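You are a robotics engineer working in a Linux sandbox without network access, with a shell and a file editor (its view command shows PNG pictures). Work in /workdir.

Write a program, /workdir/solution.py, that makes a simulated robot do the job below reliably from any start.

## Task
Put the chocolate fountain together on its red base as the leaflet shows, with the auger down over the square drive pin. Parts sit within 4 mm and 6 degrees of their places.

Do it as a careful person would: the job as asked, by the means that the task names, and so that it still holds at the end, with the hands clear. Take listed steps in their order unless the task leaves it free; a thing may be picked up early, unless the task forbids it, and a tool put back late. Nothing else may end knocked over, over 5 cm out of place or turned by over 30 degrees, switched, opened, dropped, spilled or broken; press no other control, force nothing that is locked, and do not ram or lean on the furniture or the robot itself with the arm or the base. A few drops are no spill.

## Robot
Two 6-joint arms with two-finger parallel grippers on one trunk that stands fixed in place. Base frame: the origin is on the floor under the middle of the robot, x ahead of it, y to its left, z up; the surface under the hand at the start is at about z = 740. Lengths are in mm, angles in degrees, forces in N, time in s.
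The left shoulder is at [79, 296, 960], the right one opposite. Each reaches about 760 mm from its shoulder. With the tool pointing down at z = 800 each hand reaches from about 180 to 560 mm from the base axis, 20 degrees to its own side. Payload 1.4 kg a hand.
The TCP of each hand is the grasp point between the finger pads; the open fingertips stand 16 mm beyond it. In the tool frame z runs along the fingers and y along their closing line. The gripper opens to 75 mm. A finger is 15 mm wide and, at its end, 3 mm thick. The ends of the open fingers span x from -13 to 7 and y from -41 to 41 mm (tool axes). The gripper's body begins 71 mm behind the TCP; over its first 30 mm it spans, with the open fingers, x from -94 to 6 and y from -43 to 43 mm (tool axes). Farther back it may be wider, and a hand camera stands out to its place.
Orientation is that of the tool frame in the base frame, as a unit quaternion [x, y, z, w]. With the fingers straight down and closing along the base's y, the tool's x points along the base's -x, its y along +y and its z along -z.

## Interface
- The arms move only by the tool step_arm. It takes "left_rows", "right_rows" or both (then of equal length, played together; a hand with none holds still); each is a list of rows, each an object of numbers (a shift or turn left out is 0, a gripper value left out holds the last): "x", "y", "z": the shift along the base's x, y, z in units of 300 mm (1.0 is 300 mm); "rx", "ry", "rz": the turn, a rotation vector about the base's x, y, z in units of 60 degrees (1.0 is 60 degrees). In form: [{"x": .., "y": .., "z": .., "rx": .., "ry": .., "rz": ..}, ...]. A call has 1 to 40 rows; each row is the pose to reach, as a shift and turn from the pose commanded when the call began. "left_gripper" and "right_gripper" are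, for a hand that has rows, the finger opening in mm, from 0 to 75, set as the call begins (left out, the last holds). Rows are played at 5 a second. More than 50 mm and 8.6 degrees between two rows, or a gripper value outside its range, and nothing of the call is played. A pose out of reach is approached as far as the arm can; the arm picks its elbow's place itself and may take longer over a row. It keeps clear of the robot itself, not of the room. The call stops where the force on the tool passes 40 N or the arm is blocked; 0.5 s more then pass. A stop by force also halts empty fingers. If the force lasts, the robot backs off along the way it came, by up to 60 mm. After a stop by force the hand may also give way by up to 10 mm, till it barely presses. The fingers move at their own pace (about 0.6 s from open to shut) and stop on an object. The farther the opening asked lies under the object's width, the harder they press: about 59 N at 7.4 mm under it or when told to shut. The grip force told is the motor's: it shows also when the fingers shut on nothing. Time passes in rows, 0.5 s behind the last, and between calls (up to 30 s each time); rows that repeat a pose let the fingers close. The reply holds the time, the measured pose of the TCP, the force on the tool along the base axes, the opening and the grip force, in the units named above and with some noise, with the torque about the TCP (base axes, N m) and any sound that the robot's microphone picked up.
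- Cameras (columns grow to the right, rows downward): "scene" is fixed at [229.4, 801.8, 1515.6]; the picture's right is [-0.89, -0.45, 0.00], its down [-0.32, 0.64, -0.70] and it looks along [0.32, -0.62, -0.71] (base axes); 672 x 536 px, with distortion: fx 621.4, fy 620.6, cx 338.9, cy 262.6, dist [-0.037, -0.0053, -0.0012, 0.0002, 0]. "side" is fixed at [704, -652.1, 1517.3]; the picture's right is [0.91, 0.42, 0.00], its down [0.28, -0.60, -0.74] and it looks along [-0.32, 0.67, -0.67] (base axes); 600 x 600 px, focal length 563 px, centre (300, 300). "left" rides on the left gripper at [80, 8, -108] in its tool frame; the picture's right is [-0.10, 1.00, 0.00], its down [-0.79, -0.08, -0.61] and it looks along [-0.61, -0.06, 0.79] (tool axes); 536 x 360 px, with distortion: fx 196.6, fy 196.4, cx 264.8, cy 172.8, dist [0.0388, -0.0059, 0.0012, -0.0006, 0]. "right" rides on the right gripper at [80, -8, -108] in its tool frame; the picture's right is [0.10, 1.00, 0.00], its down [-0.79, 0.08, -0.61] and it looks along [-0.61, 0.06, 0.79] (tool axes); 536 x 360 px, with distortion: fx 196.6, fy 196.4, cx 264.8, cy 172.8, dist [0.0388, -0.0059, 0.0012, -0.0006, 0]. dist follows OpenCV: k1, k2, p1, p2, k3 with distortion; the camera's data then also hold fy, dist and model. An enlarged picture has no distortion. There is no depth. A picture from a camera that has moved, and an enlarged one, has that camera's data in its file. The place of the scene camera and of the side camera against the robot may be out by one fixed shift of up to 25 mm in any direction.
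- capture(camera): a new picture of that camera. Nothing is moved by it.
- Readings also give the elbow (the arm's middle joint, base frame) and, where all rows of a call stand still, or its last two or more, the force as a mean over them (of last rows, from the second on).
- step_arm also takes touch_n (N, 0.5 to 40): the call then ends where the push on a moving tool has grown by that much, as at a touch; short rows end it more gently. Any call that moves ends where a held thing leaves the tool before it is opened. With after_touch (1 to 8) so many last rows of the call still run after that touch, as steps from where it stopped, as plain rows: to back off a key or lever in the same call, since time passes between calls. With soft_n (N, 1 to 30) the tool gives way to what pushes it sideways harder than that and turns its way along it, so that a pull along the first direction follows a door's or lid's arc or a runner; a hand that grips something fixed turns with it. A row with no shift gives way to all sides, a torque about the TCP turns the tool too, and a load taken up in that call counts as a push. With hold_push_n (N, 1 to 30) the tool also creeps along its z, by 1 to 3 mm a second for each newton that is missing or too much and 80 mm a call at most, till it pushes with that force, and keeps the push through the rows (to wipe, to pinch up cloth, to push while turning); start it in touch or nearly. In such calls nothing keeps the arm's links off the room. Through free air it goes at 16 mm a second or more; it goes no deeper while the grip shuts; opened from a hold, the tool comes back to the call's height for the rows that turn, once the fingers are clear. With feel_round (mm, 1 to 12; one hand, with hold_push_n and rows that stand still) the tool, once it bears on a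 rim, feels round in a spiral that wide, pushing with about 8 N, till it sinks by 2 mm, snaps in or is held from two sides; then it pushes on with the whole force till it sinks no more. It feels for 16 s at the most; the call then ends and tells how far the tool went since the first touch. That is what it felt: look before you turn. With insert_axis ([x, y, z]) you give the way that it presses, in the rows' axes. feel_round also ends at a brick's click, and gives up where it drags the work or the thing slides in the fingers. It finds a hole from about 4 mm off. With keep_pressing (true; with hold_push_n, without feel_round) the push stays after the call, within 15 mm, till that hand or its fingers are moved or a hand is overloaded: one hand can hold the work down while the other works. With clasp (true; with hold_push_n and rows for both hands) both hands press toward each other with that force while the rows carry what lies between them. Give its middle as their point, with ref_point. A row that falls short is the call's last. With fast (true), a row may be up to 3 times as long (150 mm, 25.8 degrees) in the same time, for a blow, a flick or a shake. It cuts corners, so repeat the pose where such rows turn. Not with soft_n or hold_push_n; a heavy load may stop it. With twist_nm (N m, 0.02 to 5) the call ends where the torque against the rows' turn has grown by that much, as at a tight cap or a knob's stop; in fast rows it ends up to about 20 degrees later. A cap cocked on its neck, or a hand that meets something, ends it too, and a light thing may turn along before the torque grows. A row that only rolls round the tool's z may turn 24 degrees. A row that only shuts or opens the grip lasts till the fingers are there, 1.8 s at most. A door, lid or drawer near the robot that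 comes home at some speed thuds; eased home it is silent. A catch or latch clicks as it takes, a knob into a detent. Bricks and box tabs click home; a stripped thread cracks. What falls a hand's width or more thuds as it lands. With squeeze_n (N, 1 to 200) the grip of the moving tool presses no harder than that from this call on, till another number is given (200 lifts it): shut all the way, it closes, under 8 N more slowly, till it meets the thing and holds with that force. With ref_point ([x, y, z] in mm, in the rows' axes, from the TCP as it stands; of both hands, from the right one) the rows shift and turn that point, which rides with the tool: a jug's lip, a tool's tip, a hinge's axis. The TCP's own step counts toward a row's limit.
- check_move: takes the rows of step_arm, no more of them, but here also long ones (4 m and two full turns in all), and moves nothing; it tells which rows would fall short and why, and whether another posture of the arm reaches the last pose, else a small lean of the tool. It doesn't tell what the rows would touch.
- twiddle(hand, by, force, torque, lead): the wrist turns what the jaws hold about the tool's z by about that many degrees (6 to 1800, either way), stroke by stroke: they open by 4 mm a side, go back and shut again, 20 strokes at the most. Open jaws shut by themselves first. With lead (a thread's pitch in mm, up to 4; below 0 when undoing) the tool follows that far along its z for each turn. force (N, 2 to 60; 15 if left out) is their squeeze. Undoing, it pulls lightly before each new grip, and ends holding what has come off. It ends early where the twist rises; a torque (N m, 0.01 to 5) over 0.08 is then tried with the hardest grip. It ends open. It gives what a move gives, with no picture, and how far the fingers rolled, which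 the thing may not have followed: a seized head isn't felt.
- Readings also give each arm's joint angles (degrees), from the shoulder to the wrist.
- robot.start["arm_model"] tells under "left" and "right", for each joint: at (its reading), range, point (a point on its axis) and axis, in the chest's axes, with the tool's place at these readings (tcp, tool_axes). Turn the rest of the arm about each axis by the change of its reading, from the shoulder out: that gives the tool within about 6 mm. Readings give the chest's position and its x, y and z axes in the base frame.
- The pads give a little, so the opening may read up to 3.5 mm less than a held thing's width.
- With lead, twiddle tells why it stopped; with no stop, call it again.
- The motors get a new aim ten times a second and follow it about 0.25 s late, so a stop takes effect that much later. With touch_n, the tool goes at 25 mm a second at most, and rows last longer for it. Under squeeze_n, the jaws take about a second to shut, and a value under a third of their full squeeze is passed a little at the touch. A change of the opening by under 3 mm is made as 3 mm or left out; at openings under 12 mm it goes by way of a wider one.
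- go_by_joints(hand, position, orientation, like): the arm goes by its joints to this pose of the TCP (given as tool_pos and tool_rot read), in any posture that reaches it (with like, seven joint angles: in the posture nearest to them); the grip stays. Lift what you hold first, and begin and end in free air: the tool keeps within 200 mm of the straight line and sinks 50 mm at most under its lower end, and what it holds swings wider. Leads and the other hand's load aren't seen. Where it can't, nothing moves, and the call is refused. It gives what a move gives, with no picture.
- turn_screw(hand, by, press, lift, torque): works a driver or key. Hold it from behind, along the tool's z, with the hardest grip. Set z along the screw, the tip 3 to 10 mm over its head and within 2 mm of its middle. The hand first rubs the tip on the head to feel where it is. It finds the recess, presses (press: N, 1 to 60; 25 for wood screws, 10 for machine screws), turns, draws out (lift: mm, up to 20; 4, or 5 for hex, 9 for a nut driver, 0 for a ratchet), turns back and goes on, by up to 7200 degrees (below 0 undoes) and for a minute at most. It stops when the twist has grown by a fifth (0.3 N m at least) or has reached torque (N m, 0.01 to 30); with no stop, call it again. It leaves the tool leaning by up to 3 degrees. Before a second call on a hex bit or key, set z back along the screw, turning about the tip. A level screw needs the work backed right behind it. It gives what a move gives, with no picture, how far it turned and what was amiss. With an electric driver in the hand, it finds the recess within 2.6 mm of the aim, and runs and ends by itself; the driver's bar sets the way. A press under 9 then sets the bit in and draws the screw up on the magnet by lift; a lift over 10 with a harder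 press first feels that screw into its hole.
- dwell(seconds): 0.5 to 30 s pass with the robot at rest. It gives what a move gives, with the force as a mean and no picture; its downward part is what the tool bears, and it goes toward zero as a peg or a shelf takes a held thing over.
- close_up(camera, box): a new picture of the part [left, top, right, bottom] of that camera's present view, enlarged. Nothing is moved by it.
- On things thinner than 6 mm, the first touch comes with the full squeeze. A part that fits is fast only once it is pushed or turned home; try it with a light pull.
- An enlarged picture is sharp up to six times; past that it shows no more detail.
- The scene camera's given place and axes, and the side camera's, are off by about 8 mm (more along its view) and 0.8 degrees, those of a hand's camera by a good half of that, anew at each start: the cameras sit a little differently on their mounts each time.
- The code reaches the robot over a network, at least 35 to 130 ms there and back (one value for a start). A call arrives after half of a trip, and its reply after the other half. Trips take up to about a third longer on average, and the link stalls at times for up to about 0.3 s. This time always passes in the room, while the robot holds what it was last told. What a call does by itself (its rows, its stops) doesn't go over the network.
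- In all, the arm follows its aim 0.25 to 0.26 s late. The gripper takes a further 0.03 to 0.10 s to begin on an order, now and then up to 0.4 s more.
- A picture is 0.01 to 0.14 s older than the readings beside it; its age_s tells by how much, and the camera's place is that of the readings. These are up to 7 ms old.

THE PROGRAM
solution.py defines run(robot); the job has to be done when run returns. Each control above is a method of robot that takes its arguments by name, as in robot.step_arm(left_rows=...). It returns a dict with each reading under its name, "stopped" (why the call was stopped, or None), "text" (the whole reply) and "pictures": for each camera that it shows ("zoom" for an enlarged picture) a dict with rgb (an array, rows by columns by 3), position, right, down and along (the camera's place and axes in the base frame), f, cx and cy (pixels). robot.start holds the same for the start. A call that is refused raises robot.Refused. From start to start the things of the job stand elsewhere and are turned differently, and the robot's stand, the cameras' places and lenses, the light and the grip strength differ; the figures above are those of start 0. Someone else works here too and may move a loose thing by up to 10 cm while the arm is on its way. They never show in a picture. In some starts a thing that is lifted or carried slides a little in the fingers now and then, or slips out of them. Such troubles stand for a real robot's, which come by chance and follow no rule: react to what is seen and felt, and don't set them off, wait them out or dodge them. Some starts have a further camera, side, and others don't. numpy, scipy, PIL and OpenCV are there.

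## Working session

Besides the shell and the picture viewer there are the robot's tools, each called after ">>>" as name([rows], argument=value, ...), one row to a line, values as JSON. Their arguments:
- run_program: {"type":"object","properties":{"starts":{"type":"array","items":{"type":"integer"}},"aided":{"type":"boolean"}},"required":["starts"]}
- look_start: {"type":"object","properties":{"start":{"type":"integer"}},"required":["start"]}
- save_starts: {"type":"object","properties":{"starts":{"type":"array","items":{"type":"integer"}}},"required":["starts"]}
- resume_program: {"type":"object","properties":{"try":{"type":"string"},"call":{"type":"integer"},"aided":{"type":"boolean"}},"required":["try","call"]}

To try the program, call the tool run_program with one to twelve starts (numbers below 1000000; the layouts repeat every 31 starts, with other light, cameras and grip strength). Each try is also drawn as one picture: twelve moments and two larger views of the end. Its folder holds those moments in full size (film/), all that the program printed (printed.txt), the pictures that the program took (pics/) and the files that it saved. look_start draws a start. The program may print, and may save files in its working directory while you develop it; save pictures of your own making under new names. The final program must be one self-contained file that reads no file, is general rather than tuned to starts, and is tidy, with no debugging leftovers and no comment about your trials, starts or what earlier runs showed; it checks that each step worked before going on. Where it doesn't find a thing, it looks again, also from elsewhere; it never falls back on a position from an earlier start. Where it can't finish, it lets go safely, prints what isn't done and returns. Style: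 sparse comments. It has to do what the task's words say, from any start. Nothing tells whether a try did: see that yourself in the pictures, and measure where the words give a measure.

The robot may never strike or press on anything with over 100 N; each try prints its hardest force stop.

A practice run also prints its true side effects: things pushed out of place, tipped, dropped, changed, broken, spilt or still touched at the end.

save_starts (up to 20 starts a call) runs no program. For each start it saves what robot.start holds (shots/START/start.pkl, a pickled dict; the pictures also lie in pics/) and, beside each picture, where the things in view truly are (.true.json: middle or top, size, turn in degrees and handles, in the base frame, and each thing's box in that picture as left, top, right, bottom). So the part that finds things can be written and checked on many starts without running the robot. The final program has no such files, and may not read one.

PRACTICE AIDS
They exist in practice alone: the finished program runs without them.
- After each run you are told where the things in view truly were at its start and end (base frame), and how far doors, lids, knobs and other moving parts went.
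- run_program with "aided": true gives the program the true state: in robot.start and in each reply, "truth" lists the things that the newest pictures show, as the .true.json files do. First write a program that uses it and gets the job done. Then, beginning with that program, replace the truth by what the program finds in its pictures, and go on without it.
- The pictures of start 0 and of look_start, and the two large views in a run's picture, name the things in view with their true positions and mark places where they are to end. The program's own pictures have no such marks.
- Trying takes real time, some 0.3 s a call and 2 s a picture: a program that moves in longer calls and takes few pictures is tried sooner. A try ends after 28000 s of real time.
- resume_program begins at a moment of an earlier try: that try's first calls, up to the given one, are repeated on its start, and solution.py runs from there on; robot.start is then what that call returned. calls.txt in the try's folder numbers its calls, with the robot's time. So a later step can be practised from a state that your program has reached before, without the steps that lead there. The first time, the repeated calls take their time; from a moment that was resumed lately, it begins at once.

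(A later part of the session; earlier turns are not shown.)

>>> run_program(starts=[0], aided=true)

```text
start 0: the program ran to its end; ended at 4 s after 22 calls; force stops 0; side effects: none; picture: runs/003_start0/film.png
truly, at the start (base frame, mm): fountain base middle [478.0, 195.0, 795.0], turned -37.0 degrees; fountain bowl middle [479.0, 472.0, 760.0], turned -85.0 degrees; fountain auger middle [699.0, 378.0, 825.0], turned -59.0 degrees; long tower tube middle [715.0, 494.0, 792.0], turned 14.0 degrees; large fountain tier middle [493.0, -29.0, 760.0], turned -96.0 degrees; short tower tube middle [658.0, 180.0, 778.0], turned 20.0 degrees; small fountain tier middle [441.0, -266.0, 758.0], turned 158.0 degrees; fountain crown middle [556.0, -201.0, 755.0], turned 166.0 degrees
truly, at the end (base frame, mm): fountain base middle [478.0, 195.0, 795.0], turned -37.0 degrees; fountain bowl middle [479.0, 472.0, 760.0], turned -85.0 degrees; fountain auger middle [699.0, 378.0, 825.0], turned -59.0 degrees; long tower tube middle [715.0, 494.0, 792.0], turned 14.0 degrees; large fountain tier middle [493.0, -29.0, 760.0], turned -96.0 degrees; short tower tube middle [658.0, 180.0, 778.0], turned 20.0 degrees; small fountain tier middle [441.0, -266.0, 758.0], turned 158.0 degrees; fountain crown middle [556.0, -201.0, 755.0], turned 166.0 degrees
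0.002, 1.0, 0.003, 0.003]
left_ft_force: [-2.6, 0.7, -1.8]
left_moment: [-0.05, 0.0, -0.03]
left_opening: 75.0
left_grip_force: 0.0
left_joint angles: [12.9, 9.0, 0.0, 90.3, 80.5, 90.4, 13.1]
left_elbow: [120.0, 286.1, 1221.1]
right_tool_pos: [286.8, -424.7, 983.0]
right_tool_rot: [0.002, 1.0, -0.008, 0.0]
right_ft_force: [0.2, 0.0, -0.5]
right_moment: [0.01, 0.02, 0.0]
right_opening: 75.0
right_grip_force: 0.1
right_joint angles: [-24.3, 5.3, 0.0, 98.3, 76.0, 90.8, -24.0]
right_elbow: [100.1, -317.9, 1222.7]
left joints allow a turn about the tool's z of: [140.0, -110.0]
chest position: [0.1, -0.0, 960.1]
chest axes: [[1.0, 0.0, 0.0], [0.0, 1.0, 0.0], [0.0, 0.0, 1.0]] [] ['stopped', 'text', 'time_s', 'left_tool_pos', 'left_tool_rot', 'left_ft_force', 'left_moment', 'left_opening', 'left_grip_force', 'left_joint angles', 'left_elbow', 'right_tool_pos', 'right_tool_rot', 'right_ft_force', 'right_moment', 'right_opening', 'right_grip_force', 'right_joint angles', 'right_elbow', "left joints allow a turn about the tool's z of", 'chest position', 'chest axes', 'truth', 'pictures']
left hand would fall short: row 1, 2, 3 (row 1: joint 4 at its end (1 is at the shoulder); short by 211.0 mm and 0.0 degrees; no clear posture reaches the last pose from here) ['stopped', 'text', 'left hand would fall short', 'truth', 'pictures']
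time_s: 3.8
left_tool_pos: [322.4, 230.8, 999.9]
left_tool_rot: [-0.002, 1.0, 0.003, 0.003]
left_ft_force: [-0.7, 0.2, -0.1]
left_mean force: [-0.63, 0.33, -0.16]
left_moment: [-0.01, 0.02, 0.0]
left_opening: 75.0
left_grip_force: 0.1
left_joint angles: [12.9, 9.0, 0.0, 90.3, 80.4, 90.4, 13.1]
left_elbow: [120.0, 286.1, 1221.1]
right_tool_pos: [286.8, -424.7, 983.0]
right_tool_rot: [0.002, 1.0, -0.008, 0.0]
right_ft_force: [0.8, 0.6, 0.1]
right_mean force: [0.03, -0.04, -0.17]
right_moment: [0.0, -0.02, -0.01]
right_opening: 75.0
right_grip_force: 0.1
right_joint angles: [-24.3, 5.3, 0.0, 98.3, 76.0, 90.8, -24.0]
right_elbow: [100.1, -317.9, 1222.7]
chest position: [0.1, -0.0, 960.1]
chest axes: [[1.0, 0.0, 0.0], [0.0, 1.0, 0.0], [0.0, 0.0, 1.0]] ['stopped', 'text', 'time_s', 'left_tool_pos', 'left_tool_rot', 'left_ft_force', 'left_mean force', 'left_moment', 'left_opening', 'left_grip_force', 'left_joint angles', 'left_elbow', 'right_tool_pos', 'right_tool_rot', 'right_ft_force', 'right_mean force', 'right_moment', 'right_opening', 'right_grip_force', 'right_joint angles', 'right_elbow', 'chest position', 'chest axes', 'truth', 'pictures']
```

```bash
cd /workdir; ls runs/003_start0 runs/003_start0/*/; head -c 2500 runs/003_start0/printed.txt; cat runs/003_start0/calls.txt | head -30
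```

```text
runs/003_start0:
auger.png
auger2.png
base.png
base2.png
bowl.png
bowl2.png
calls.txt
crown.png
film
film.png
large.png
lb.png
leaf.png
leaf_a.png
leaf_b.png
leaf_c.png
leaf_d.png
long.png
pics
printed.txt
short.png
short2.png
small.png
solution.py

runs/003_start0/film/:
00_0s.png
01_0s.png
02_0s.png
03_0s.png
04_0s.png
05_0s.png
06_4s.png
07_4s.png
08_4s.png
09_4s.png
10_4s.png
11_4s.png

runs/003_start0/pics/:
000_left.json
000_left.png
000_right.json
000_right.png
000_scene.json
000_scene.png
000_side.json
000_side.png
001_zoom.json
001_zoom.png
002_zoom.json
002_zoom.png
003_zoom.json
003_zoom.png
004_zoom.json
004_zoom.png
005_zoom.json
005_zoom.png
006_zoom.json
006_zoom.png
007_zoom.json
007_zoom.png
008_zoom.json
008_zoom.png
009_zoom.json
009_zoom.png
010_zoom.json
010_zoom.png
011_zoom.json
011_zoom.png
012_zoom.json
012_zoom.png
013_zoom.json
013_zoom.png
014_zoom.json
014_zoom.png
015_zoom.json
015_zoom.png
016_zoom.json
016_zoom.png
017_zoom.json
017_zoom.png
018_zoom.json
018_zoom.png
019_left.json
019_left.png
leaf {'position': array([ 229.4,  801.8, 1515.6]), 'right': array([-0.8917, -0.4526,  0.    ]), 'down': array([-0.3233,  0.637 , -0.6998]), 'along': array([ 0.3167, -0.624 , -0.7143]), 'f': 1348.3, 'cx': 525.4, 'cy': 575.7, 'age_s': 0.07, 'rgb': (538, 672, 3)}
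2.17 times; it has an f, cx and cy of its own
['stopped', 'text', '2.17 times; it has an f, cx and cy of its own', 'truth', 'pictures']
leaf_a {'position': array([ 229.4,  801.8, 1515.6]), 'right': array([-0.8917, -0.4526,  0.    ]), 'down': array([-0.3233,  0.637 , -0.6998]), 'along': array([ 0.3167, -0.624 , -0.7143]), 'f': 2947.0, 'cx': 969.6, 'cy': 968.1, 'age_s': 0.093, 'rgb': (538, 672, 3)}
leaf_b {'position': array([ 229.4,  801.8, 1515.6]), 'right': array([-0.8917, -0.4526,  0.    ]), 'down': array([-0.3233,  0.637 , -0.6998]), 'along': array([ 0.3167, -0.624 , -0.7143]), 'f': 2942.7, 'cx': 659.5, 'cy': 1157.3, 'age_s': 0.117, 'rgb': (538, 672, 3)}
leaf_c {'position': array([ 229.4,  801.8, 1515.6]), 'right': array([-0.8917, -0.4526,  0.    ]), 'down': array([-0.3233,  0.637 , -0.6998]), 'along': array([ 0.3167, -0.624 , -0.7143]), 'f': 2969.1, 'cx': 757.2, 'cy': 636.1, 'age_s': 0.094, 'rgb': (538, 672, 3)}
leaf_d {'position': array([ 229.4,  801.8, 1515.6]), 'right': array([-0.8917, -0.4526,  0.    ]), 'down': array([-0.3233,  0.637 , -0.6998]), 'along': array([ 0.3167, -0.624 , -0.7143]), 'f': 2964.6, 'cx': 493.4, 'cy': 875.0, 'age_s': 0.06, 'rgb': (538, 672, 3)}
base {'position': array([ 229.4,  801.8, 1515.6]), 'right': array([-0.8917, -0.4526,  0.    ]), 'down': array([-0.3233,  0.637 , -0.6998]), 'along': array([ 0.3167, -0.624 , -0.7143]), 'f': 3028.1, 'cx': 171.7, 'cy': 134.5, 'age_s': 0.094, 'rgb': (538, 672, 3)}
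bowl {'position': array([ 229.4,  801.8, 1515.6]), 'right': array([-0.8917, -0.4526,  0.    ]), 'down': array([-0.3233,  0.637 , -0.6998]), 'along': array([ 0.3167, -0.624 , -0.7143]), 'f': 2191.6, 'cx': 536.9, 'cy': -326.8, 'age_s': 0.061, 'rgb': (538, 672, 3)}
auger {'position': array([ 229.4,  801.8, 1515.6]), 'right': array([-0.8917, -0.4526,  0.    ]), 'down': array([-0.3233,  0.637 , -0.6998]), 'along': array([ 0.3167, -0.624 , -0.7143]), 'f': 3016.6, 'cx': 1061.7, 'cy': 61.3, 'age_s': 0.084, 'rgb': (538, 672, 3)}
long {'position': array([ 229.4,  801.8, 1515.6]), 'right': array([-0.8917, -0.4526,  0.    ]), 'down': array([-0.3233,  0.637 , -0.6998]), 'along': array([ 0.3167, -0.624 , -0.7143]), 'f': 3289.2, 'cx': 1449.9, 'cy': -279.1, 'age_s': 0.098, 'rgb': (538, 672,1 0.1 s close_up
2 0.2 s close_up
3 0.2 s close_up
4 0.4 s close_up
5 0.5 s close_up
6 0.6 s close_up
7 0.7 s close_up
8 0.8 s close_up
9 0.8 s close_up
10 0.9 s close_up
11 1.0 s close_up
12 1.2 s close_up
13 1.2 s close_up
14 1.4 s close_up
15 1.4 s close_up
16 1.6 s close_up
17 1.6 s close_up
18 1.8 s close_up
19 1.8 s capture
20 2.6 s step_arm
21 2.7 s check_move
22 3.8 s dwell
```

View /workdir/runs/003_start0/leaf.png

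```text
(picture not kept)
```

```bash
cd /workdir/runs/003_start0; python3 -c "
import cv2,numpy as np
r=lambda n:cv2.imread(n+'.png')
cv2.imwrite('/workdir/v/a.png',np.vstack([np.hstack([r('leaf_a'),r('leaf_b')]),np.hstack([r('leaf_c'),r('leaf_d')])]))
cv2.imwrite('/workdir/v/b.png',np.vstack([np.hstack([r('base'),r('bowl'),r('auger')]),np.hstack([r('long'),r('short'),cv2.resize(r('lb'),(672,538))])]))
print(r('large').shape, r('lb').shape)
cv2.imwrite('/workdir/v/c.png',np.vstack([np.hstack([r('large'),r('small'),r('crown')]),np.hstack([r('auger2'),r('short2'),r('base2')])]))
"
```

```text
(600, 600, 3) (357, 536, 3)
```

View /workdir/v/a.png

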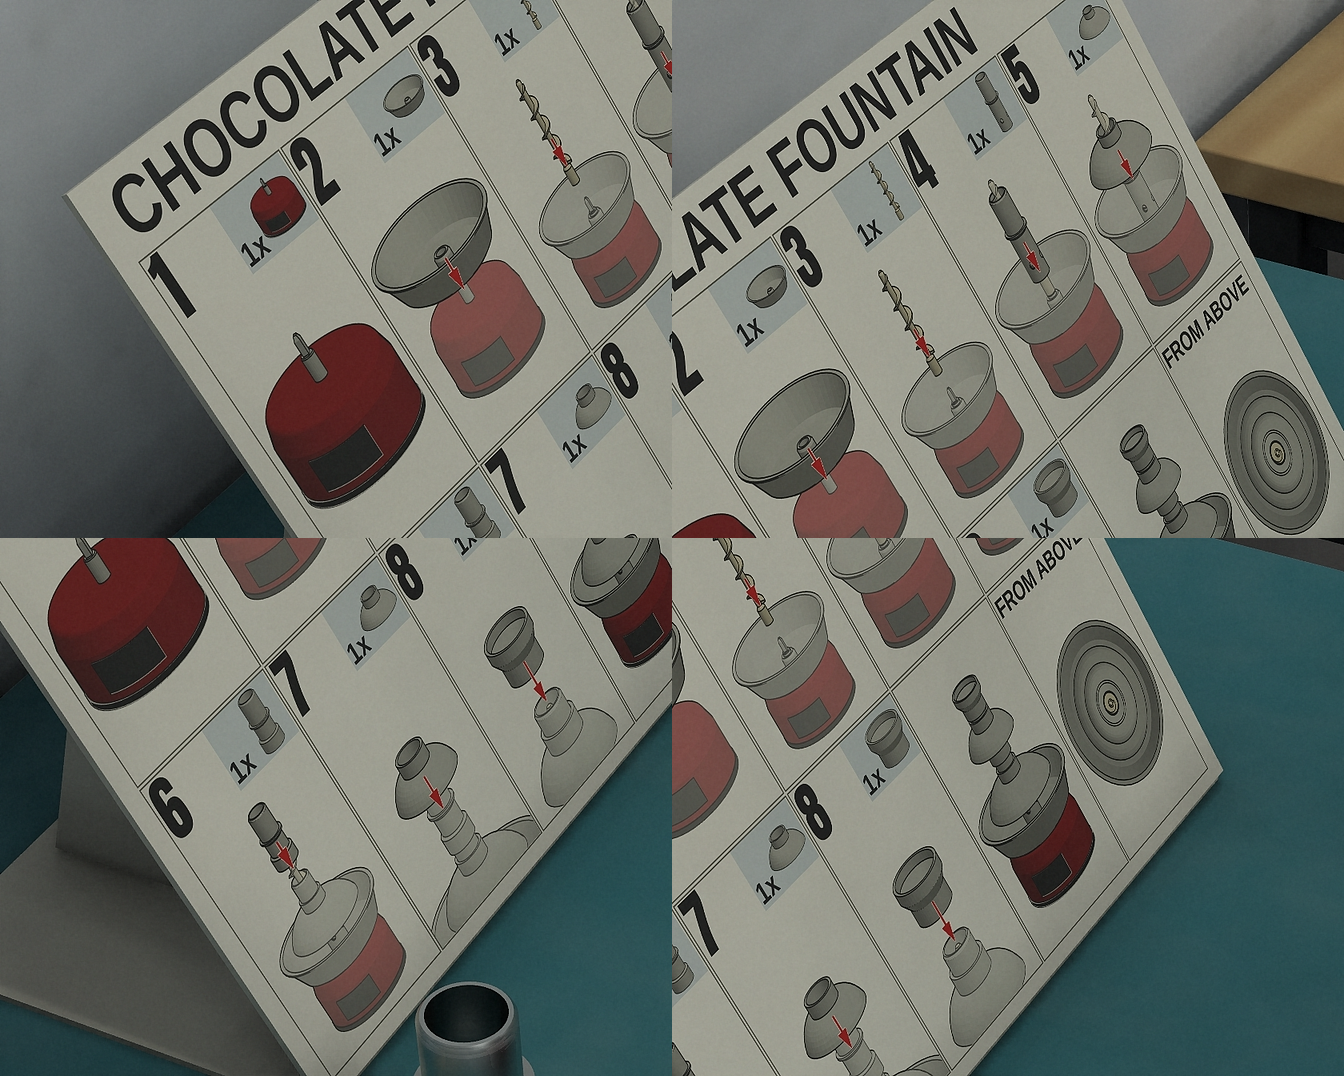

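View /workdir/v/b.png

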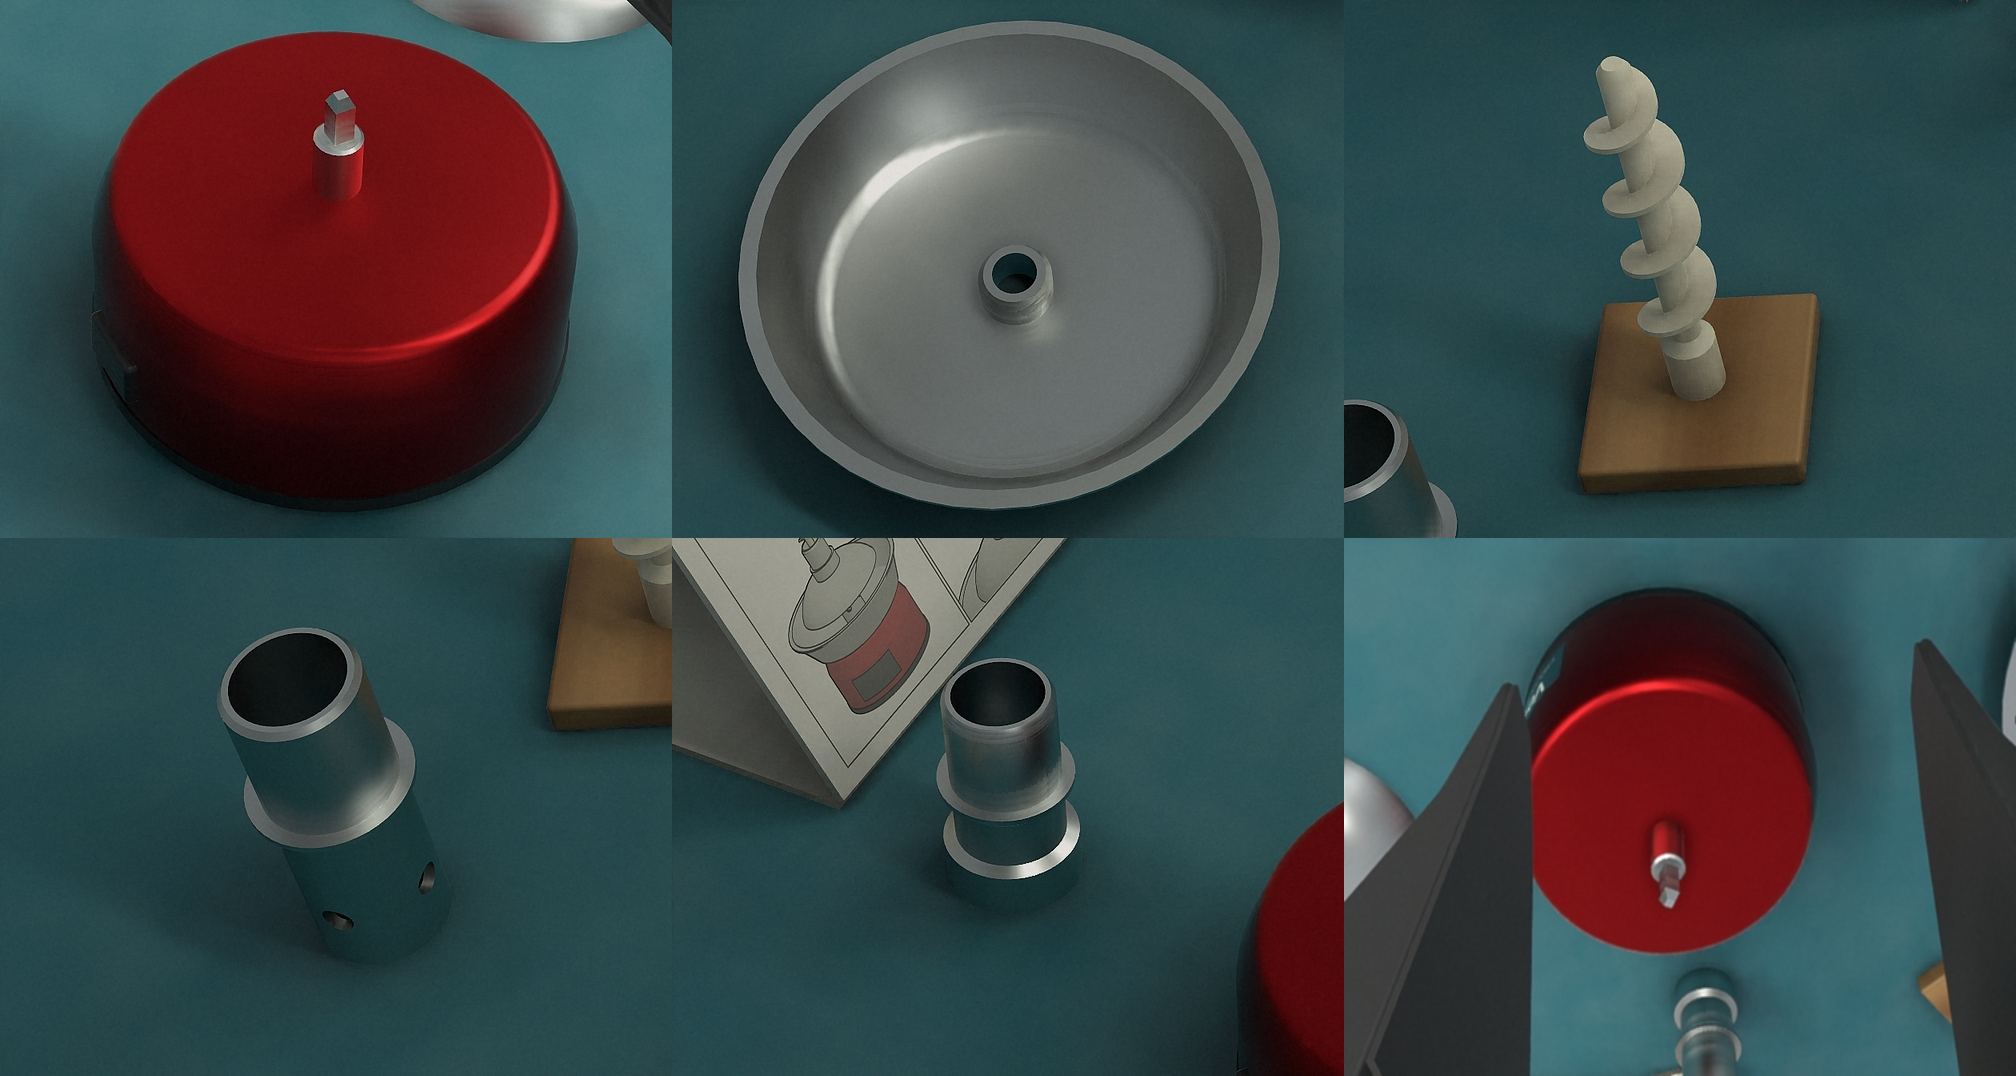

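View /workdir/v/c.png

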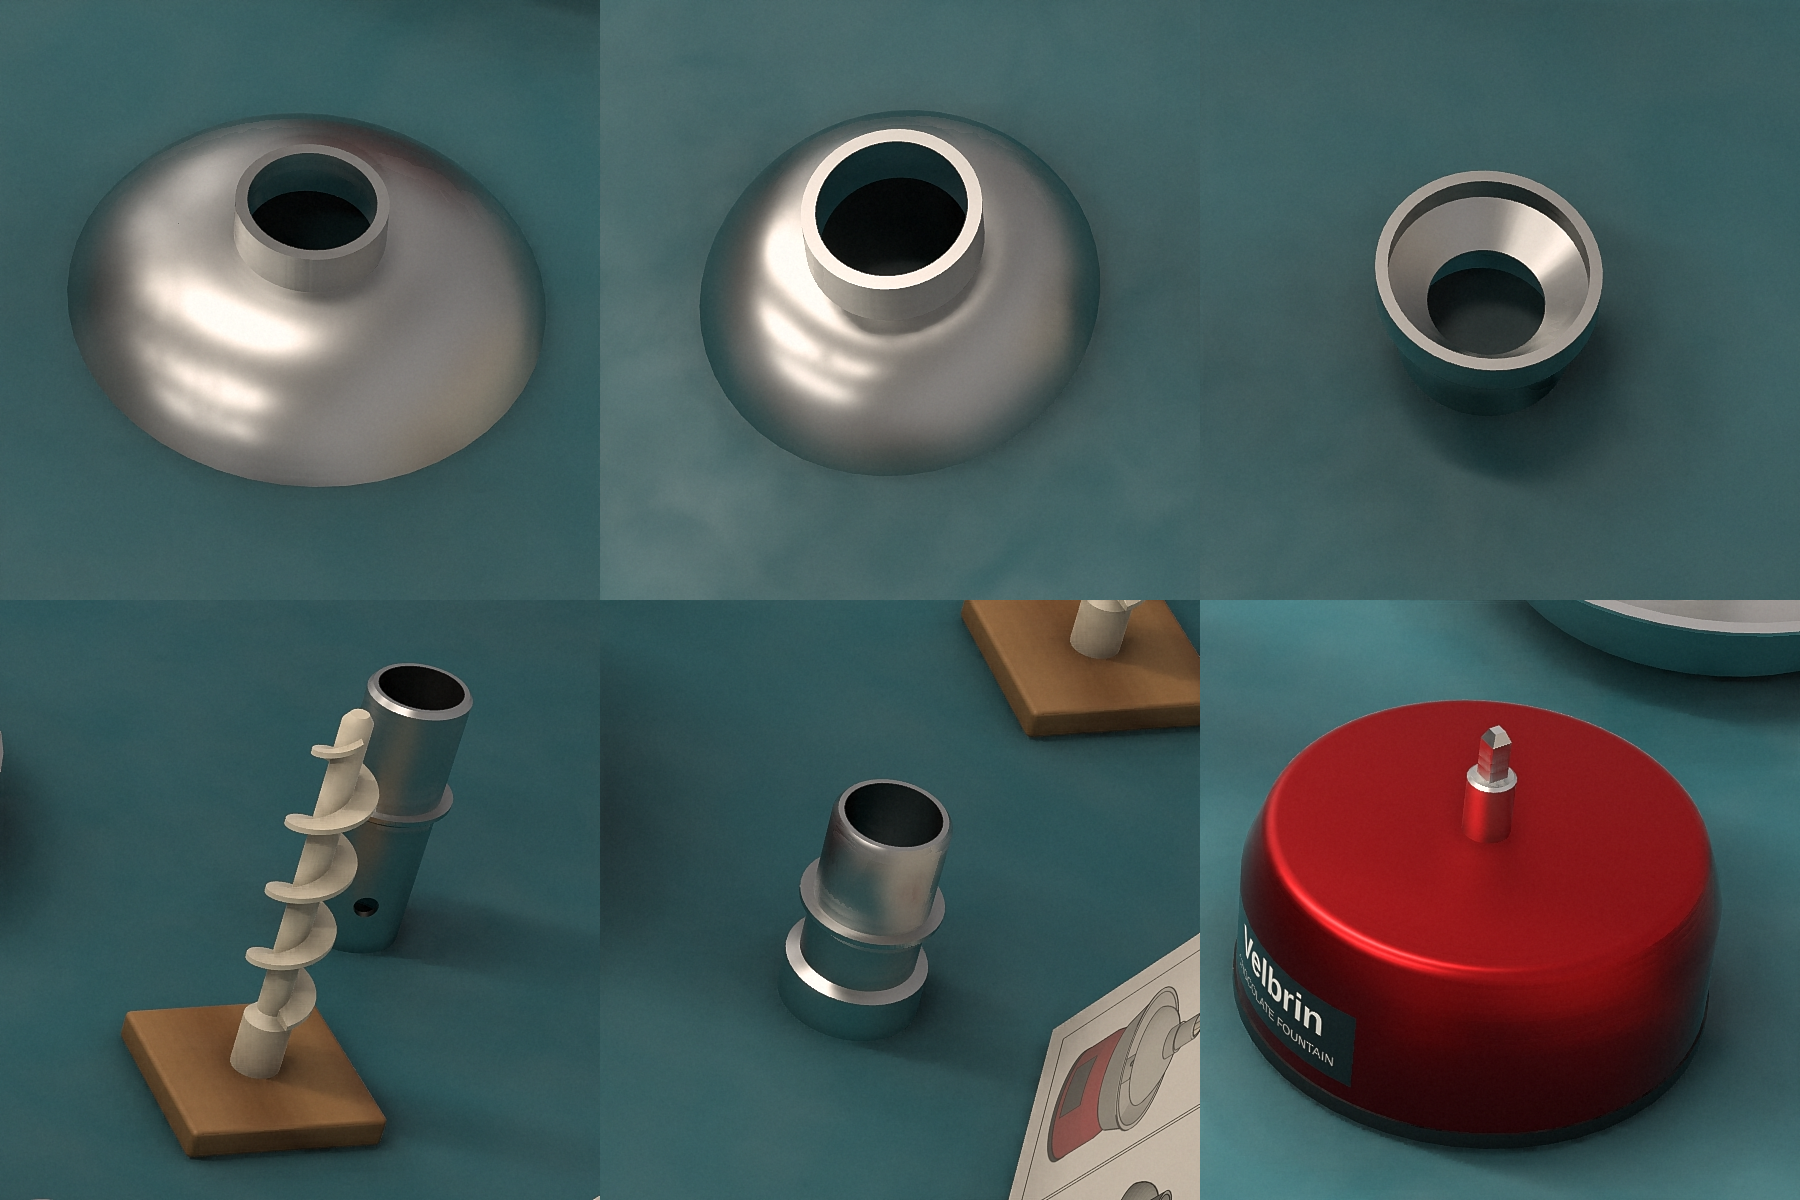

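```bash
mkdir -p /workdir/dev; cd /workdir/dev; cat > x_base.py <<'E'
import numpy as np, cv2, pickle, time
from scipy.spatial.transform import Rotation as Rot
def rotv(v): return Rot.from_rotvec(v).as_matrix()
def logr(R): return Rot.from_matrix(R).as_rotvec()
def tool(az, tilt):
    return rotv([0,0,np.radians(az)]) @ rotv([0,-np.radians(tilt),0]) @ np.diag([-1.,1,-1])
AX={'left':np.array([60,300.]),'right':np.array([60,-300.])}
def azim(h,p): d=np.array(p[:2])-AX[h]; return np.degrees(np.arctan2(d[1],d[0]))
class X:
    def __init__(s,robot):
        s.r=robot; s.last=robot.start; s.log=[]; s.truth={}
        s.cmd={h:s.pose(h) for h in AX}
        s.note(robot.start)
    def note(s,r):
        if 'left_tool_pos' in r: s.last=r
        for t in r.get('truth') or []: s.truth[t['name']]=t
        return r
    def pose(s,h): return np.array(s.last[h+'_tool_pos']), Rot.from_quat(s.last[h+'_tool_rot']).as_matrix()
    def move(s,h,p,R,step=30,hold=0,grip=None,quiet=False,**kw):
        p0,R0=s.cmd[h]; d=np.array(p)-p0; w=logr(R@R0.T)
        n=int(max(1,np.ceil(np.linalg.norm(d)/step),np.ceil(np.degrees(np.linalg.norm(w))/6)))
        rows=[dict(zip('x y z rx ry rz'.split(),map(float,np.r_[d*t/300,np.degrees(w)*t/60]))) for t in list(np.arange(1,n+1)/n)+[1]*hold]
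        if grip is not None: kw[h+'_gripper']=grip
        r=s.note(s.r.step_arm(**{h+'_rows':rows},**kw))
        s.cmd[h]=(np.array(p,float),R)
        pm,Rm=s.pose(h)
        if not quiet: print(h,'cmd',np.round(p,1),'err',np.round(pm-p,1),np.round(np.degrees(logr(Rm@R.T)),1),'F',r[h+'_ft_force'],'q',r[h+'_joint angles'],'op',r[h+'_opening'],r['stopped'])
        return r
    def snap(s,cam,name,box=None):
        r=s.note(s.r.capture(camera=cam) if box is None else s.r.close_up(camera=cam,box=[float(b) for b in box]))
        p=r['pictures'][cam if box is None else 'zoom']
        s.log.append(dict(name=name,cam=cam,box=box,pic=p,read={k:v for k,v in s.last.items() if k not in('pictures','text','truth')},truth=r.get('truth')))
        return p
    def zoom(s,cam,name,P,rad):
        p=s.snap(cam,name+'_f') if cam in AX else s.r.start['pictures'][cam]
        d=np.array(P)-p['position']; z=d@p['along']; u=p['cx']+p['f']*(d@p['right'])/z; v=p['cy']+p['f']*(d@p['down'])/z; k=p['f']*rad/z
        H,W=p['rgb'].shape[:2]
        return s.snap(cam,name,[max(0,u-k),max(0,v-k),min(W,u+k),min(H,v+k)])
    def save(s): pickle.dump(s.log,open('log.pkl','wb'))
E
cat > e1.py <<'E'
def run(robot):
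    x=X(robot); T=dict(x.truth)
    try:
        def look(h,name,tilt,back,rad,dz=0,daz=0):
            t=T[name]; c=np.array(t['centre']); top=np.array([c[0],c[1],t['foot_top_z'][1]+dz])
            R=tool(azim(h,c)+daz,tilt); p=top-back*R[:,2]
            up=p.copy(); up[2]=max(p[2],960)
            cur=x.cmd[h][0].copy(); cur[2]=max(cur[2],960); x.move(h,cur,x.cmd[h][1],quiet=True)
            x.move(h,up,R,quiet=True); x.move(h,p,R,hold=2)
            x.zoom(h,name.replace(' ','_')+f'_{tilt}_{back}',c,rad)
        look('right','small fountain tier',20,50,65)
        look('right','small fountain tier',45,40,65)
        x.zoom('side','grip_r',x.cmd['right'][0]+[-60,0,90],170)
        x.zoom('scene','grip_r2',x.cmd['right'][0]+[-60,0,90],170)
        look('right','fountain crown',20,50,45)
        look('right','fountain crown',45,40,45)
        look('right','large fountain tier',20,50,85)
        look('right','large fountain tier',45,40,85)
        x.move('right',[330,-250,980],tool(0,20))
        look('left','fountain base',20,40,95)
        x.zoom('left','pin',[478,195,835],30)
        look('left','fountain base',50,40,95)
        x.zoom('left','pin2',[478,195,835],30)
        x.zoom('side','grip_l',x.cmd['left'][0]+[-60,0,90],170)
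        x.zoom('scene','grip_l2',x.cmd['left'][0]+[-60,0,90],170)
        look('left','fountain bowl',10,60,120)
        look('left','fountain bowl',35,40,120)
        look('left','long tower tube',60,50,65)
        look('left','fountain auger',65,50,90)
        x.zoom('side','grip_l3',x.cmd['left'][0]+[-60,0,90],170)
        x.zoom('scene','grip_l4',x.cmd['left'][0]+[-60,0,90],170)
        p=np.array([478,195,950.]); R=tool(azim('left',p),50)
        x.move('left',x.cmd['left'][0]+[0,0,40],x.cmd['left'][1])
        x.move('left',p,R,hold=2)
        for ax in range(3):
            for d in [1,1,1,1,-1,-1,-1,-1,-1,-1,1,1]:
                p=p.copy(); p[ax]+=d; x.move('left',p,R,hold=1)
        for g in (60,44,36,26,10,0):
            x.move('left',p,R,hold=4,grip=g); x.snap('left',f'fingers{g}')
    finally: x.save()
E
cat x_base.py e1.py > ../solution.py
```

```text
(no output)
```

>>> run_program(starts=[0], aided=true)

```text
start 0: the program ran to its end; ended at 117 s after 121 calls; force stops 0; side effects: none; picture: runs/004_start0/film.png
truly, at the start (base frame, mm): fountain base middle [478.0, 195.0, 795.0], turned -37.0 degrees; fountain bowl middle [479.0, 472.0, 760.0], turned -85.0 degrees; fountain auger middle [699.0, 378.0, 825.0], turned -59.0 degrees; long tower tube middle [715.0, 494.0, 792.0], turned 14.0 degrees; large fountain tier middle [493.0, -29.0, 760.0], turned -96.0 degrees; short tower tube middle [658.0, 180.0, 778.0], turned 20.0 degrees; small fountain tier middle [441.0, -266.0, 758.0], turned 158.0 degrees; fountain crown middle [556.0, -201.0, 755.0], turned 166.0 degrees
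truly, at the end (base frame, mm): fountain base middle [478.0, 195.0, 795.0], turned -37.0 degrees; fountain bowl middle [479.0, 472.0, 760.0], turned -85.0 degrees; fountain auger middle [699.0, 378.0, 825.0], turned -59.0 degrees; long tower tube middle [715.0, 494.0, 792.0], turned 14.0 degrees; large fountain tier middle [493.0, -29.0, 760.0], turned -96.0 degrees; short tower tube middle [658.0, 180.0, 778.0], turned 20.0 degrees; small fountain tier middle [441.0, -266.0, 758.0], turned 158.0 degrees; fountain crown middle [556.0, -201.0, 755.0], turned 166.0 degrees; peg block middle [699.0, 378.0, 755.0], turned -59.0 degrees; fountain leaflet middle [820.0, -24.0, 873.0], turned -89.0 degrees
75.0 None
left cmd [478. 195. 951.] err [-0.2  0.  -1. ] [ 0.2  0.  -0.1] F [-0.2, -0.7, -0.5] q [14.1, 3.9, 0.0, 119.5, 6.7, 90.1, -0.2] op 75.0 None
left cmd [478. 195. 952.] err [-0.9  0.2 -2.1] [ 0.2  0.3 -0.1] F [-0.6, 0.1, -0.7] q [14.1, 3.8, 0.0, 119.5, 6.9, 90.1, -0.2] op 75.0 None
left cmd [478. 195. 953.] err [-0.4  0.4 -2.6] [ 0.2  0.3 -0.1] F [-0.5, 0.5, -0.7] q [14.1, 3.8, 0.0, 119.3, 7.1, 90.1, -0.2] op 75.0 None
left cmd [478. 195. 954.] err [ 0.2  0.1 -1.6] [ 0.2  0.2 -0.1] F [0.9, -0.4, -0.3] q [14.1, 3.8, 0.0, 118.9, 7.5, 90.1, -0.2] op 75.0 None
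left cmd [478. 195. 953.] err [ 0.1  0.1 -0.7] [ 0.2  0.2 -0.1] F [-0.4, -0.2, -0.7] q [14.1, 3.8, 0.0, 118.9, 7.5, 90.1, -0.2] op 75.0 None
left cmd [478. 195. 952.] err [0.2 0.1 0.2] [ 0.2  0.2 -0.1] F [0.6, -0.2, 0.3] q [14.1, 3.8, 0.0, 119.0, 7.4, 90.1, -0.2] op 75.0 None
left cmd [478. 195. 951.] err [ 0.1 -0.2  0.7] [ 0.2  0.2 -0.1] F [-0.1, -0.2, 1.1] q [14.1, 3.9, 0.0, 119.1, 7.2, 90.1, -0.2] op 75.0 None
left cmd [478. 195. 950.] err [0.5 0.2 1.1] [ 0.2 -0.1 -0.1] F [-0.2, 0.1, -0.1] q [14.1, 3.9, 0.0, 119.3, 6.8, 90.1, -0.2] op 75.0 None
left cmd [478. 195. 949.] err [0.8 0.1 2.3] [ 0.2 -0.1 -0.1] F [0.1, -0.7, 1.1] q [14.1, 3.9, 0.0, 119.4, 6.7, 90.1, -0.2] op 75.0 None
left cmd [478. 195. 948.] err [ 0.2 -0.1  2.5] [ 0.2 -0.1 -0.1] F [0.3, -0.3, 1.1] q [14.2, 3.9, 0.0, 119.6, 6.4, 90.1, -0.2] op 75.0 None
left cmd [478. 195. 949.] err [0.2 0.  1.5] [ 0.2 -0.1 -0.1] F [-0.2, 0.5, 0.9] q [14.2, 3.9, 0.0, 119.6, 6.4, 90.1, -0.2] op 75.0 None
left cmd [478. 195. 950.] err [0.3 0.  0.6] [ 0.2 -0.1 -0.1] F [-0.9, 0.4, 0.0] q [14.1, 3.9, 0.0, 119.6, 6.4, 90.1, -0.2] op 75.0 None
left cmd [478. 195. 950.] err [0.6 0.  0.8] [ 0.1 -0.3 -0.1] F [-0.2, 0.1, 0.0] q [14.1, 3.9, 0.0, 119.6, 6.3, 90.1, -0.2] op 60.0 None
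left cmd [478. 195. 950.] err [0.1 0.2 0.4] [ 0.   0.1 -0.1] F [-0.2, -0.4, -0.2] q [14.0, 3.9, 0.0, 119.5, 6.6, 89.9, -0.2] op 44.0 None
left cmd [478. 195. 950.] err [ 0.4 -0.2  0.7] [ 0.1 -0.1 -0.2] F [-0.4, 0.1, 0.2] q [14.1, 3.9, 0.0, 119.5, 6.5, 89.9, -0.2] op 36.0 None
left cmd [478. 195. 950.] err [ 0.6 -0.3  0.9] [ 0.  -0.2 -0.2] F [0.2, 0.4, 0.6] q [14.1, 3.9, 0.0, 119.5, 6.4, 89.9, -0.2] op 26.0 None
left cmd [478. 195. 950.] err [ 0.7 -0.4  1. ] [ 0.  -0.2 -0.2] F [0.6, -0.9, 0.6] q [14.1, 3.9, 0.0, 119.5, 6.4, 89.9, -0.2] op 10.0 None
left cmd [478. 195. 950.] err [ 0.5 -0.2  0.6] [ 0.  -0.2 -0.2] F [-0.2, 0.5, 0.5] q [14.1, 3.9, 0.0, 119.6, 6.3, 89.9, -0.2] op 0.0 None
```

```bash
cd /workdir; cat $(ls -d runs/* | tail -1)/printed.txt
```

```text
right cmd [ 424.  -267.5  823. ] err [0.5 1.  2. ] [0.1 0.1 0.2] F [0.0, -0.6, 0.1] q [5.1, 21.2, 0.0, 116.3, 22.5, 89.7, -0.1] op 75.0 None
right cmd [ 412.8 -268.5  804.3] err [1.1 0.8 2.8] [ 0.  -0.1 -0. ] F [-0.3, -0.9, 1.2] q [5.2, 12.4, 0.0, 147.7, -25.2, 90.1, 0.1] op 75.0 None
right cmd [ 539.2 -204.3  818. ] err [0.9 0.2 4. ] [-0.1 -0.4 -0.1] F [-0.9, -0.6, 0.3] q [11.4, 45.7, 0.0, 77.0, 37.0, 90.2, 0.1] op 75.0 None
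right cmd [ 528.3 -206.5  799.3] err [1.3 0.9 2.5] [ 0.  -0.2  0.1] F [0.4, -0.4, 1.7] q [11.4, 32.7, 0.0, 116.6, -14.4, 90.1, 0.0] op 75.0 None
right cmd [478.5 -38.1 827. ] err [0.4 0.1 2.2] [ 0.1 -0.3 -0.1] F [0.4, -0.3, 0.6] q [32.1, 46.1, 0.0, 74.5, 39.0, 90.2, 0.1] op 75.0 None
right cmd [469.  -44.  808.3] err [-0.2  1.   2.6] [ 0.2  0.  -0. ] F [0.3, 0.6, -0.1] q [32.2, 31.9, 0.0, 115.0, -12.1, 90.0, 0.1] op 75.0 None
right cmd [ 330 -250  980] err [-1.5  1.8 -0.8] [-0.   0.1  0.1] F [0.3, 0.8, -1.1] q [11.5, -8.4, 0.0, 112.4, 56.5, 93.9, 10.8] op 75.0 None
left cmd [464.7 198.3 887.6] err [-0.   0.1  3.1] [-0.  -0.2  0.1] F [0.0, -0.1, 0.5] q [14.1, 25.2, 0.0, 94.1, 40.5, 90.0, 0.1] op 75.0 None
left cmd [448.3 202.5 875.7] err [ 0.3 -0.4  2.9] [-0.  -0.2  0. ] F [0.1, -0.9, 0.8] q [14.1, 5.7, 0.0, 136.4, -12.3, 90.0, 0.0] op 75.0 None
left cmd [469.4 468.  839.1] err [ 0.8 -0.1  1.7] [-0.  -0.3  0. ] F [1.5, 0.2, -0.7] q [-22.3, 43.2, 0.0, 76.0, 50.6, 89.8, 0.1] op 75.0 None
left cmd [457.8 463.3 812.8] err [2.1 1.  2.6] [ 0.1 -0.2  0.1] F [-0.3, 0.7, -0.4] q [-22.3, 25.9, 0.0, 117.4, 1.5, 90.0, 0.0] op 75.0 None
left cmd [673.5 481.7 870. ] err [0.  2.1 4.2] [-0.2 -0.2  0.1] F [0.6, 0.3, -0.1] q [-16.8, 49.8, 0.0, 76.9, -6.8, 89.7, 0.1] op 75.0 None
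left cmd [654.  372.5 919.1] err [-0.7 -0.3  4.4] [-0.  -0.2 -0.3] F [0.4, -0.3, 0.4] q [-7.0, 35.1, 0.0, 95.0, -15.3, 89.8, -0.1] op 75.0 None
left cmd [654.  372.5 959.1] err [-0.3 -1.2 -4.6] [-0.   0.3 -0.3] F [1.3, -0.1, -1.4] q [-6.9, 32.5, 0.0, 91.0, -8.3, 89.9, -0.1] op 75.0 None
left cmd [478. 195. 950.] err [-0.2  0.4 -2. ] [ 0.2 -0.  -0.3] F [1.7, -0.7, -0.6] q [14.1, 4.0, 0.0, 120.0, 6.1, 89.9, -0.3] op 75.0 None
left cmd [479. 195. 950.] err [-1.3  0.5 -2.2] [ 0.2 -0.  -0.3] F [-0.4, 0.1, -0.4] q [14.0, 4.0, 0.0, 120.0, 6.2, 89.9, -0.3] op 75.0 None
left cmd [480. 195. 950.] err [-1.1  0.5 -0.8] [ 0.2 -0.1 -0.1] F [1.4, 0.0, -0.9] q [14.0, 4.1, 0.0, 119.6, 6.2, 89.9, -0.3] op 75.0 None
left cmd [481. 195. 950.] err [-0.7  1.1  0.6] [ 0.1 -0.1 -0. ] F [-0.4, 0.3, -0.4] q [13.9, 4.2, 0.0, 119.2, 6.5, 89.9, -0.4] op 75.0 None
left cmd [482. 195. 950.] err [-1.6  0.5 -0.2] [ 0.2  0.  -0.1] F [-0.6, 0.7, -0.5] q [13.9, 4.4, 0.0, 119.1, 6.5, 89.9, -0.4] op 75.0 None
left cmd [481. 195. 950.] err [-0.9  0.  -0.2] [ 0.2  0.  -0.1] F [-1.9, 0.6, -0.8] q [14.0, 4.4, 0.0, 119.1, 6.6, 89.9, -0.3] op 75.0 None
left cmd [480. 195. 950.] err [ 0.1  0.2 -0.2] [ 0.2  0.  -0.1] F [1.7, -0.2, 0.4] q [14.0, 4.4, 0.0, 119.1, 6.6, 89.9, -0.3] op 75.0 None
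left cmd [479. 195. 950.] err [ 0.5  0.4 -0.9] [ 0.2  0.2 -0.1] F [1.2, 0.7, -0.3] q [14.0, 4.3, 0.0, 119.3, 6.6, 89.9, -0.3] op 75.0 None
left cmd [478. 195. 950.] err [ 0.9  0.3 -0.4] [ 0.2  0.1 -0.2] F [1.2, -0.1, 0.6] q [14.1, 4.2, 0.0, 119.4, 6.6, 89.9, -0.3] op 75.0 None
left cmd [477. 195. 950.] err [1.7 0.5 0. ] [ 0.2  0.  -0.1] F [1.1, -0.1, 0.7] q [14.0, 4.0, 0.0, 119.4, 6.6, 89.9, -0.3] op 75.0 None
left cmd [476. 195. 950.] err [ 0.3  0.5 -1.3] [ 0.3  0.2 -0.2] F [0.2, -0.1, -0.1] q [14.1, 3.7, 0.0, 119.9, 6.6, 90.0, -0.3] op 75.0 None
left cmd [477. 195. 950.] err [-0.6  0.7 -1.4] [ 0.2  0.3 -0.1] F [-0.1, -0.4, -1.1] q [14.1, 3.7, 0.0, 119.9, 6.6, 90.0, -0.3] op 75.0 None
left cmd [478. 195. 950.] err [-1.5  0.8 -1.4] [ 0.2  0.3 -0.1] F [-0.5, 0.3, -0.1] q [14.1, 3.8, 0.0, 119.9, 6.6, 90.0, -0.3] op 75.0 None
left cmd [478. 196. 950.] err [-1.4 -0.2 -1.3] [ 0.2  0.2 -0.1] F [-0.1, 0.4, -0.8] q [14.1, 3.8, 0.0, 119.9, 6.6, 90.0, -0.3] op 75.0 None
left cmd [478. 197. 950.] err [-0.9  0.3 -1.2] [0.3 0.1 0. ] F [-0.1, -0.5, 0.1] q [13.8, 3.8, 0.0, 119.9, 6.6, 89.9, -0.4] op 75.0 None
left cmd [478. 198. 950.] err [-0.8 -0.7 -1.1] [0.3 0.1 0. ] F [0.9, -1.1, 0.0] q [13.8, 3.8, 0.0, 119.9, 6.6, 89.9, -0.4] op 75.0 None
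left cmd [478. 199. 950.] err [-0.7 -0.5 -0.9] [0.3 0.1 0. ] F [0.1, -0.7, -0.2] q [13.6, 3.7, 0.0, 119.9, 6.6, 89.7, -0.5] op 75.0 None
left cmd [478. 198. 950.] err [-0.9 -0.3 -1. ] [0.3 0.1 0. ] F [0.2, 0.5, -0.2] q [13.7, 3.7, 0.0, 119.9, 6.6, 89.8, -0.4] op 75.0 None
left cmd [478. 197. 950.] err [-0.9  0.2 -1. ] [ 0.2  0.2 -0.1] F [-0.8, 0.3, 0.3] q [13.8, 3.7, 0.0, 119.9, 6.6, 89.8, -0.4] op 75.0 None
left cmd [478. 196. 950.] err [-0.9  0.2 -0.7] [ 0.2  0.2 -0.1] F [-0.9, 0.1, -0.4] q [14.0, 3.8, 0.0, 119.8, 6.6, 89.9, -0.4] op 75.0 None
left cmd [478. 195. 950.] err [-1.3  0.4 -0.9] [ 0.2  0.1 -0.2] F [-1.0, 1.1, 0.4] q [14.1, 3.8, 0.0, 119.8, 6.6, 90.0, -0.3] op 75.0 None
left cmd [478. 194. 950.] err [-1.3  0.3 -0.9] [ 0.2  0.1 -0.2] F [-1.1, 1.4, 0.1] q [14.3, 3.8, 0.0, 119.8, 6.6, 90.1, -0.2] op 75.0 None
left cmd [478. 193. 950.] err [-0.2  1.   0.2] [ 0.2 -0.  -0.3] F [-1.2, 0.8, -0.3] q [14.3, 3.8, 0.0, 119.6, 6.6, 90.1, -0.2] op 75.0 None
left cmd [478. 194. 950.] err [-0.2  0.   0.2] [ 0.2 -0.  -0.3] F [-1.2, 0.1, -0.7] q [14.3, 3.9, 0.0, 119.6, 6.6, 90.1, -0.2] op 75.0 None
left cmd [478. 195. 950.] err [ 0.1 -0.1  0.1] [ 0.2  0.  -0.1] F [-0.6, 0.7, -0.1] q [14.2, 3.9, 0.0, 119.6, 6.6, 90.1, -0.2] op 75.0 None
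left cmd [478. 195. 951.] err [-0.2  0.  -1. ] [ 0.2  0.  -0.1] F [-0.2, -0.7, -0.5] q [14.1, 3.9, 0.0, 119.5, 6.7, 90.1, -0.2] op 75.0 None
left cmd [478. 195. 952.] err [-0.9  0.2 -2.1] [ 0.2  0.3 -0.1] F [-0.6, 0.1, -0.7] q [14.1, 3.8, 0.0, 119.5, 6.9, 90.1, -0.2] op 75.0 None
left cmd [478. 195. 953.] err [-0.4  0.4 -2.6] [ 0.2  0.3 -0.1] F [-0.5, 0.5, -0.7] q [14.1, 3.8, 0.0, 119.3, 7.1, 90.1, -0.2] op 75.0 None
left cmd [478. 195. 954.] err [ 0.2  0.1 -1.6] [ 0.2  0.2 -0.1] F [0.9, -0.4, -0.3] q [14.1, 3.8, 0.0, 118.9, 7.5, 90.1, -0.2] op 75.0 None
left cmd [478. 195. 953.] err [ 0.1  0.1 -0.7] [ 0.2  0.2 -0.1] F [-0.4, -0.2, -0.7] q [14.1, 3.8, 0.0, 118.9, 7.5, 90.1, -0.2] op 75.0 None
left cmd [478. 195. 952.] err [0.2 0.1 0.2] [ 0.2  0.2 -0.1] F [0.6, -0.2, 0.3] q [14.1, 3.8, 0.0, 119.0, 7.4, 90.1, -0.2] op 75.0 None
left cmd [478. 195. 951.] err [ 0.1 -0.2  0.7] [ 0.2  0.2 -0.1] F [-0.1, -0.2, 1.1] q [14.1, 3.9, 0.0, 119.1, 7.2, 90.1, -0.2] op 75.0 None
left cmd [478. 195. 950.] err [0.5 0.2 1.1] [ 0.2 -0.1 -0.1] F [-0.2, 0.1, -0.1] q [14.1, 3.9, 0.0, 119.3, 6.8, 90.1, -0.2] op 75.0 None
left cmd [478. 195. 949.] err [0.8 0.1 2.3] [ 0.2 -0.1 -0.1] F [0.1, -0.7, 1.1] q [14.1, 3.9, 0.0, 119.4, 6.7, 90.1, -0.2] op 75.0 None
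left cmd [478. 195. 948.] err [ 0.2 -0.1  2.5] [ 0.2 -0.1 -0.1] F [0.3, -0.3, 1.1] q [14.2, 3.9, 0.0, 119.6, 6.4, 90.1, -0.2] op 75.0 None
left cmd [478. 195. 949.] err [0.2 0.  1.5] [ 0.2 -0.1 -0.1] F [-0.2, 0.5, 0.9] q [14.2, 3.9, 0.0, 119.6, 6.4, 90.1, -0.2] op 75.0 None
left cmd [478. 195. 950.] err [0.3 0.  0.6] [ 0.2 -0.1 -0.1] F [-0.9, 0.4, 0.0] q [14.1, 3.9, 0.0, 119.6, 6.4, 90.1, -0.2] op 75.0 None
left cmd [478. 195. 950.] err [0.6 0.  0.8] [ 0.1 -0.3 -0.1] F [-0.2, 0.1, 0.0] q [14.1, 3.9, 0.0, 119.6, 6.3, 90.1, -0.2] op 60.0 None
left cmd [478. 195. 950.] err [0.1 0.2 0.4] [ 0.   0.1 -0.1] F [-0.2, -0.4, -0.2] q [14.0, 3.9, 0.0, 119.5, 6.6, 89.9, -0.2] op 44.0 None
left cmd [478. 195. 950.] err [ 0.4 -0.2  0.7] [ 0.1 -0.1 -0.2] F [-0.4, 0.1, 0.2] q [14.1, 3.9, 0.0, 119.5, 6.5, 89.9, -0.2] op 36.0 None
left cmd [478. 195. 950.] err [ 0.6 -0.3  0.9] [ 0.  -0.2 -0.2] F [0.2, 0.4, 0.6] q [14.1, 3.9, 0.0, 119.5, 6.4, 89.9, -0.2] op 26.0 None
left cmd [478. 195. 950.] err [ 0.7 -0.4  1. ] [ 0.  -0.2 -0.2] F [0.6, -0.9, 0.6] q [14.1, 3.9, 0.0, 119.5, 6.4, 89.9, -0.2] op 10.0 None
left cmd [478. 195. 950.] err [ 0.5 -0.2  0.6] [ 0.  -0.2 -0.2] F [-0.2, 0.5, 0.5] q [14.1, 3.9, 0.0, 119.6, 6.3, 89.9, -0.2] op 0.0 None
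```

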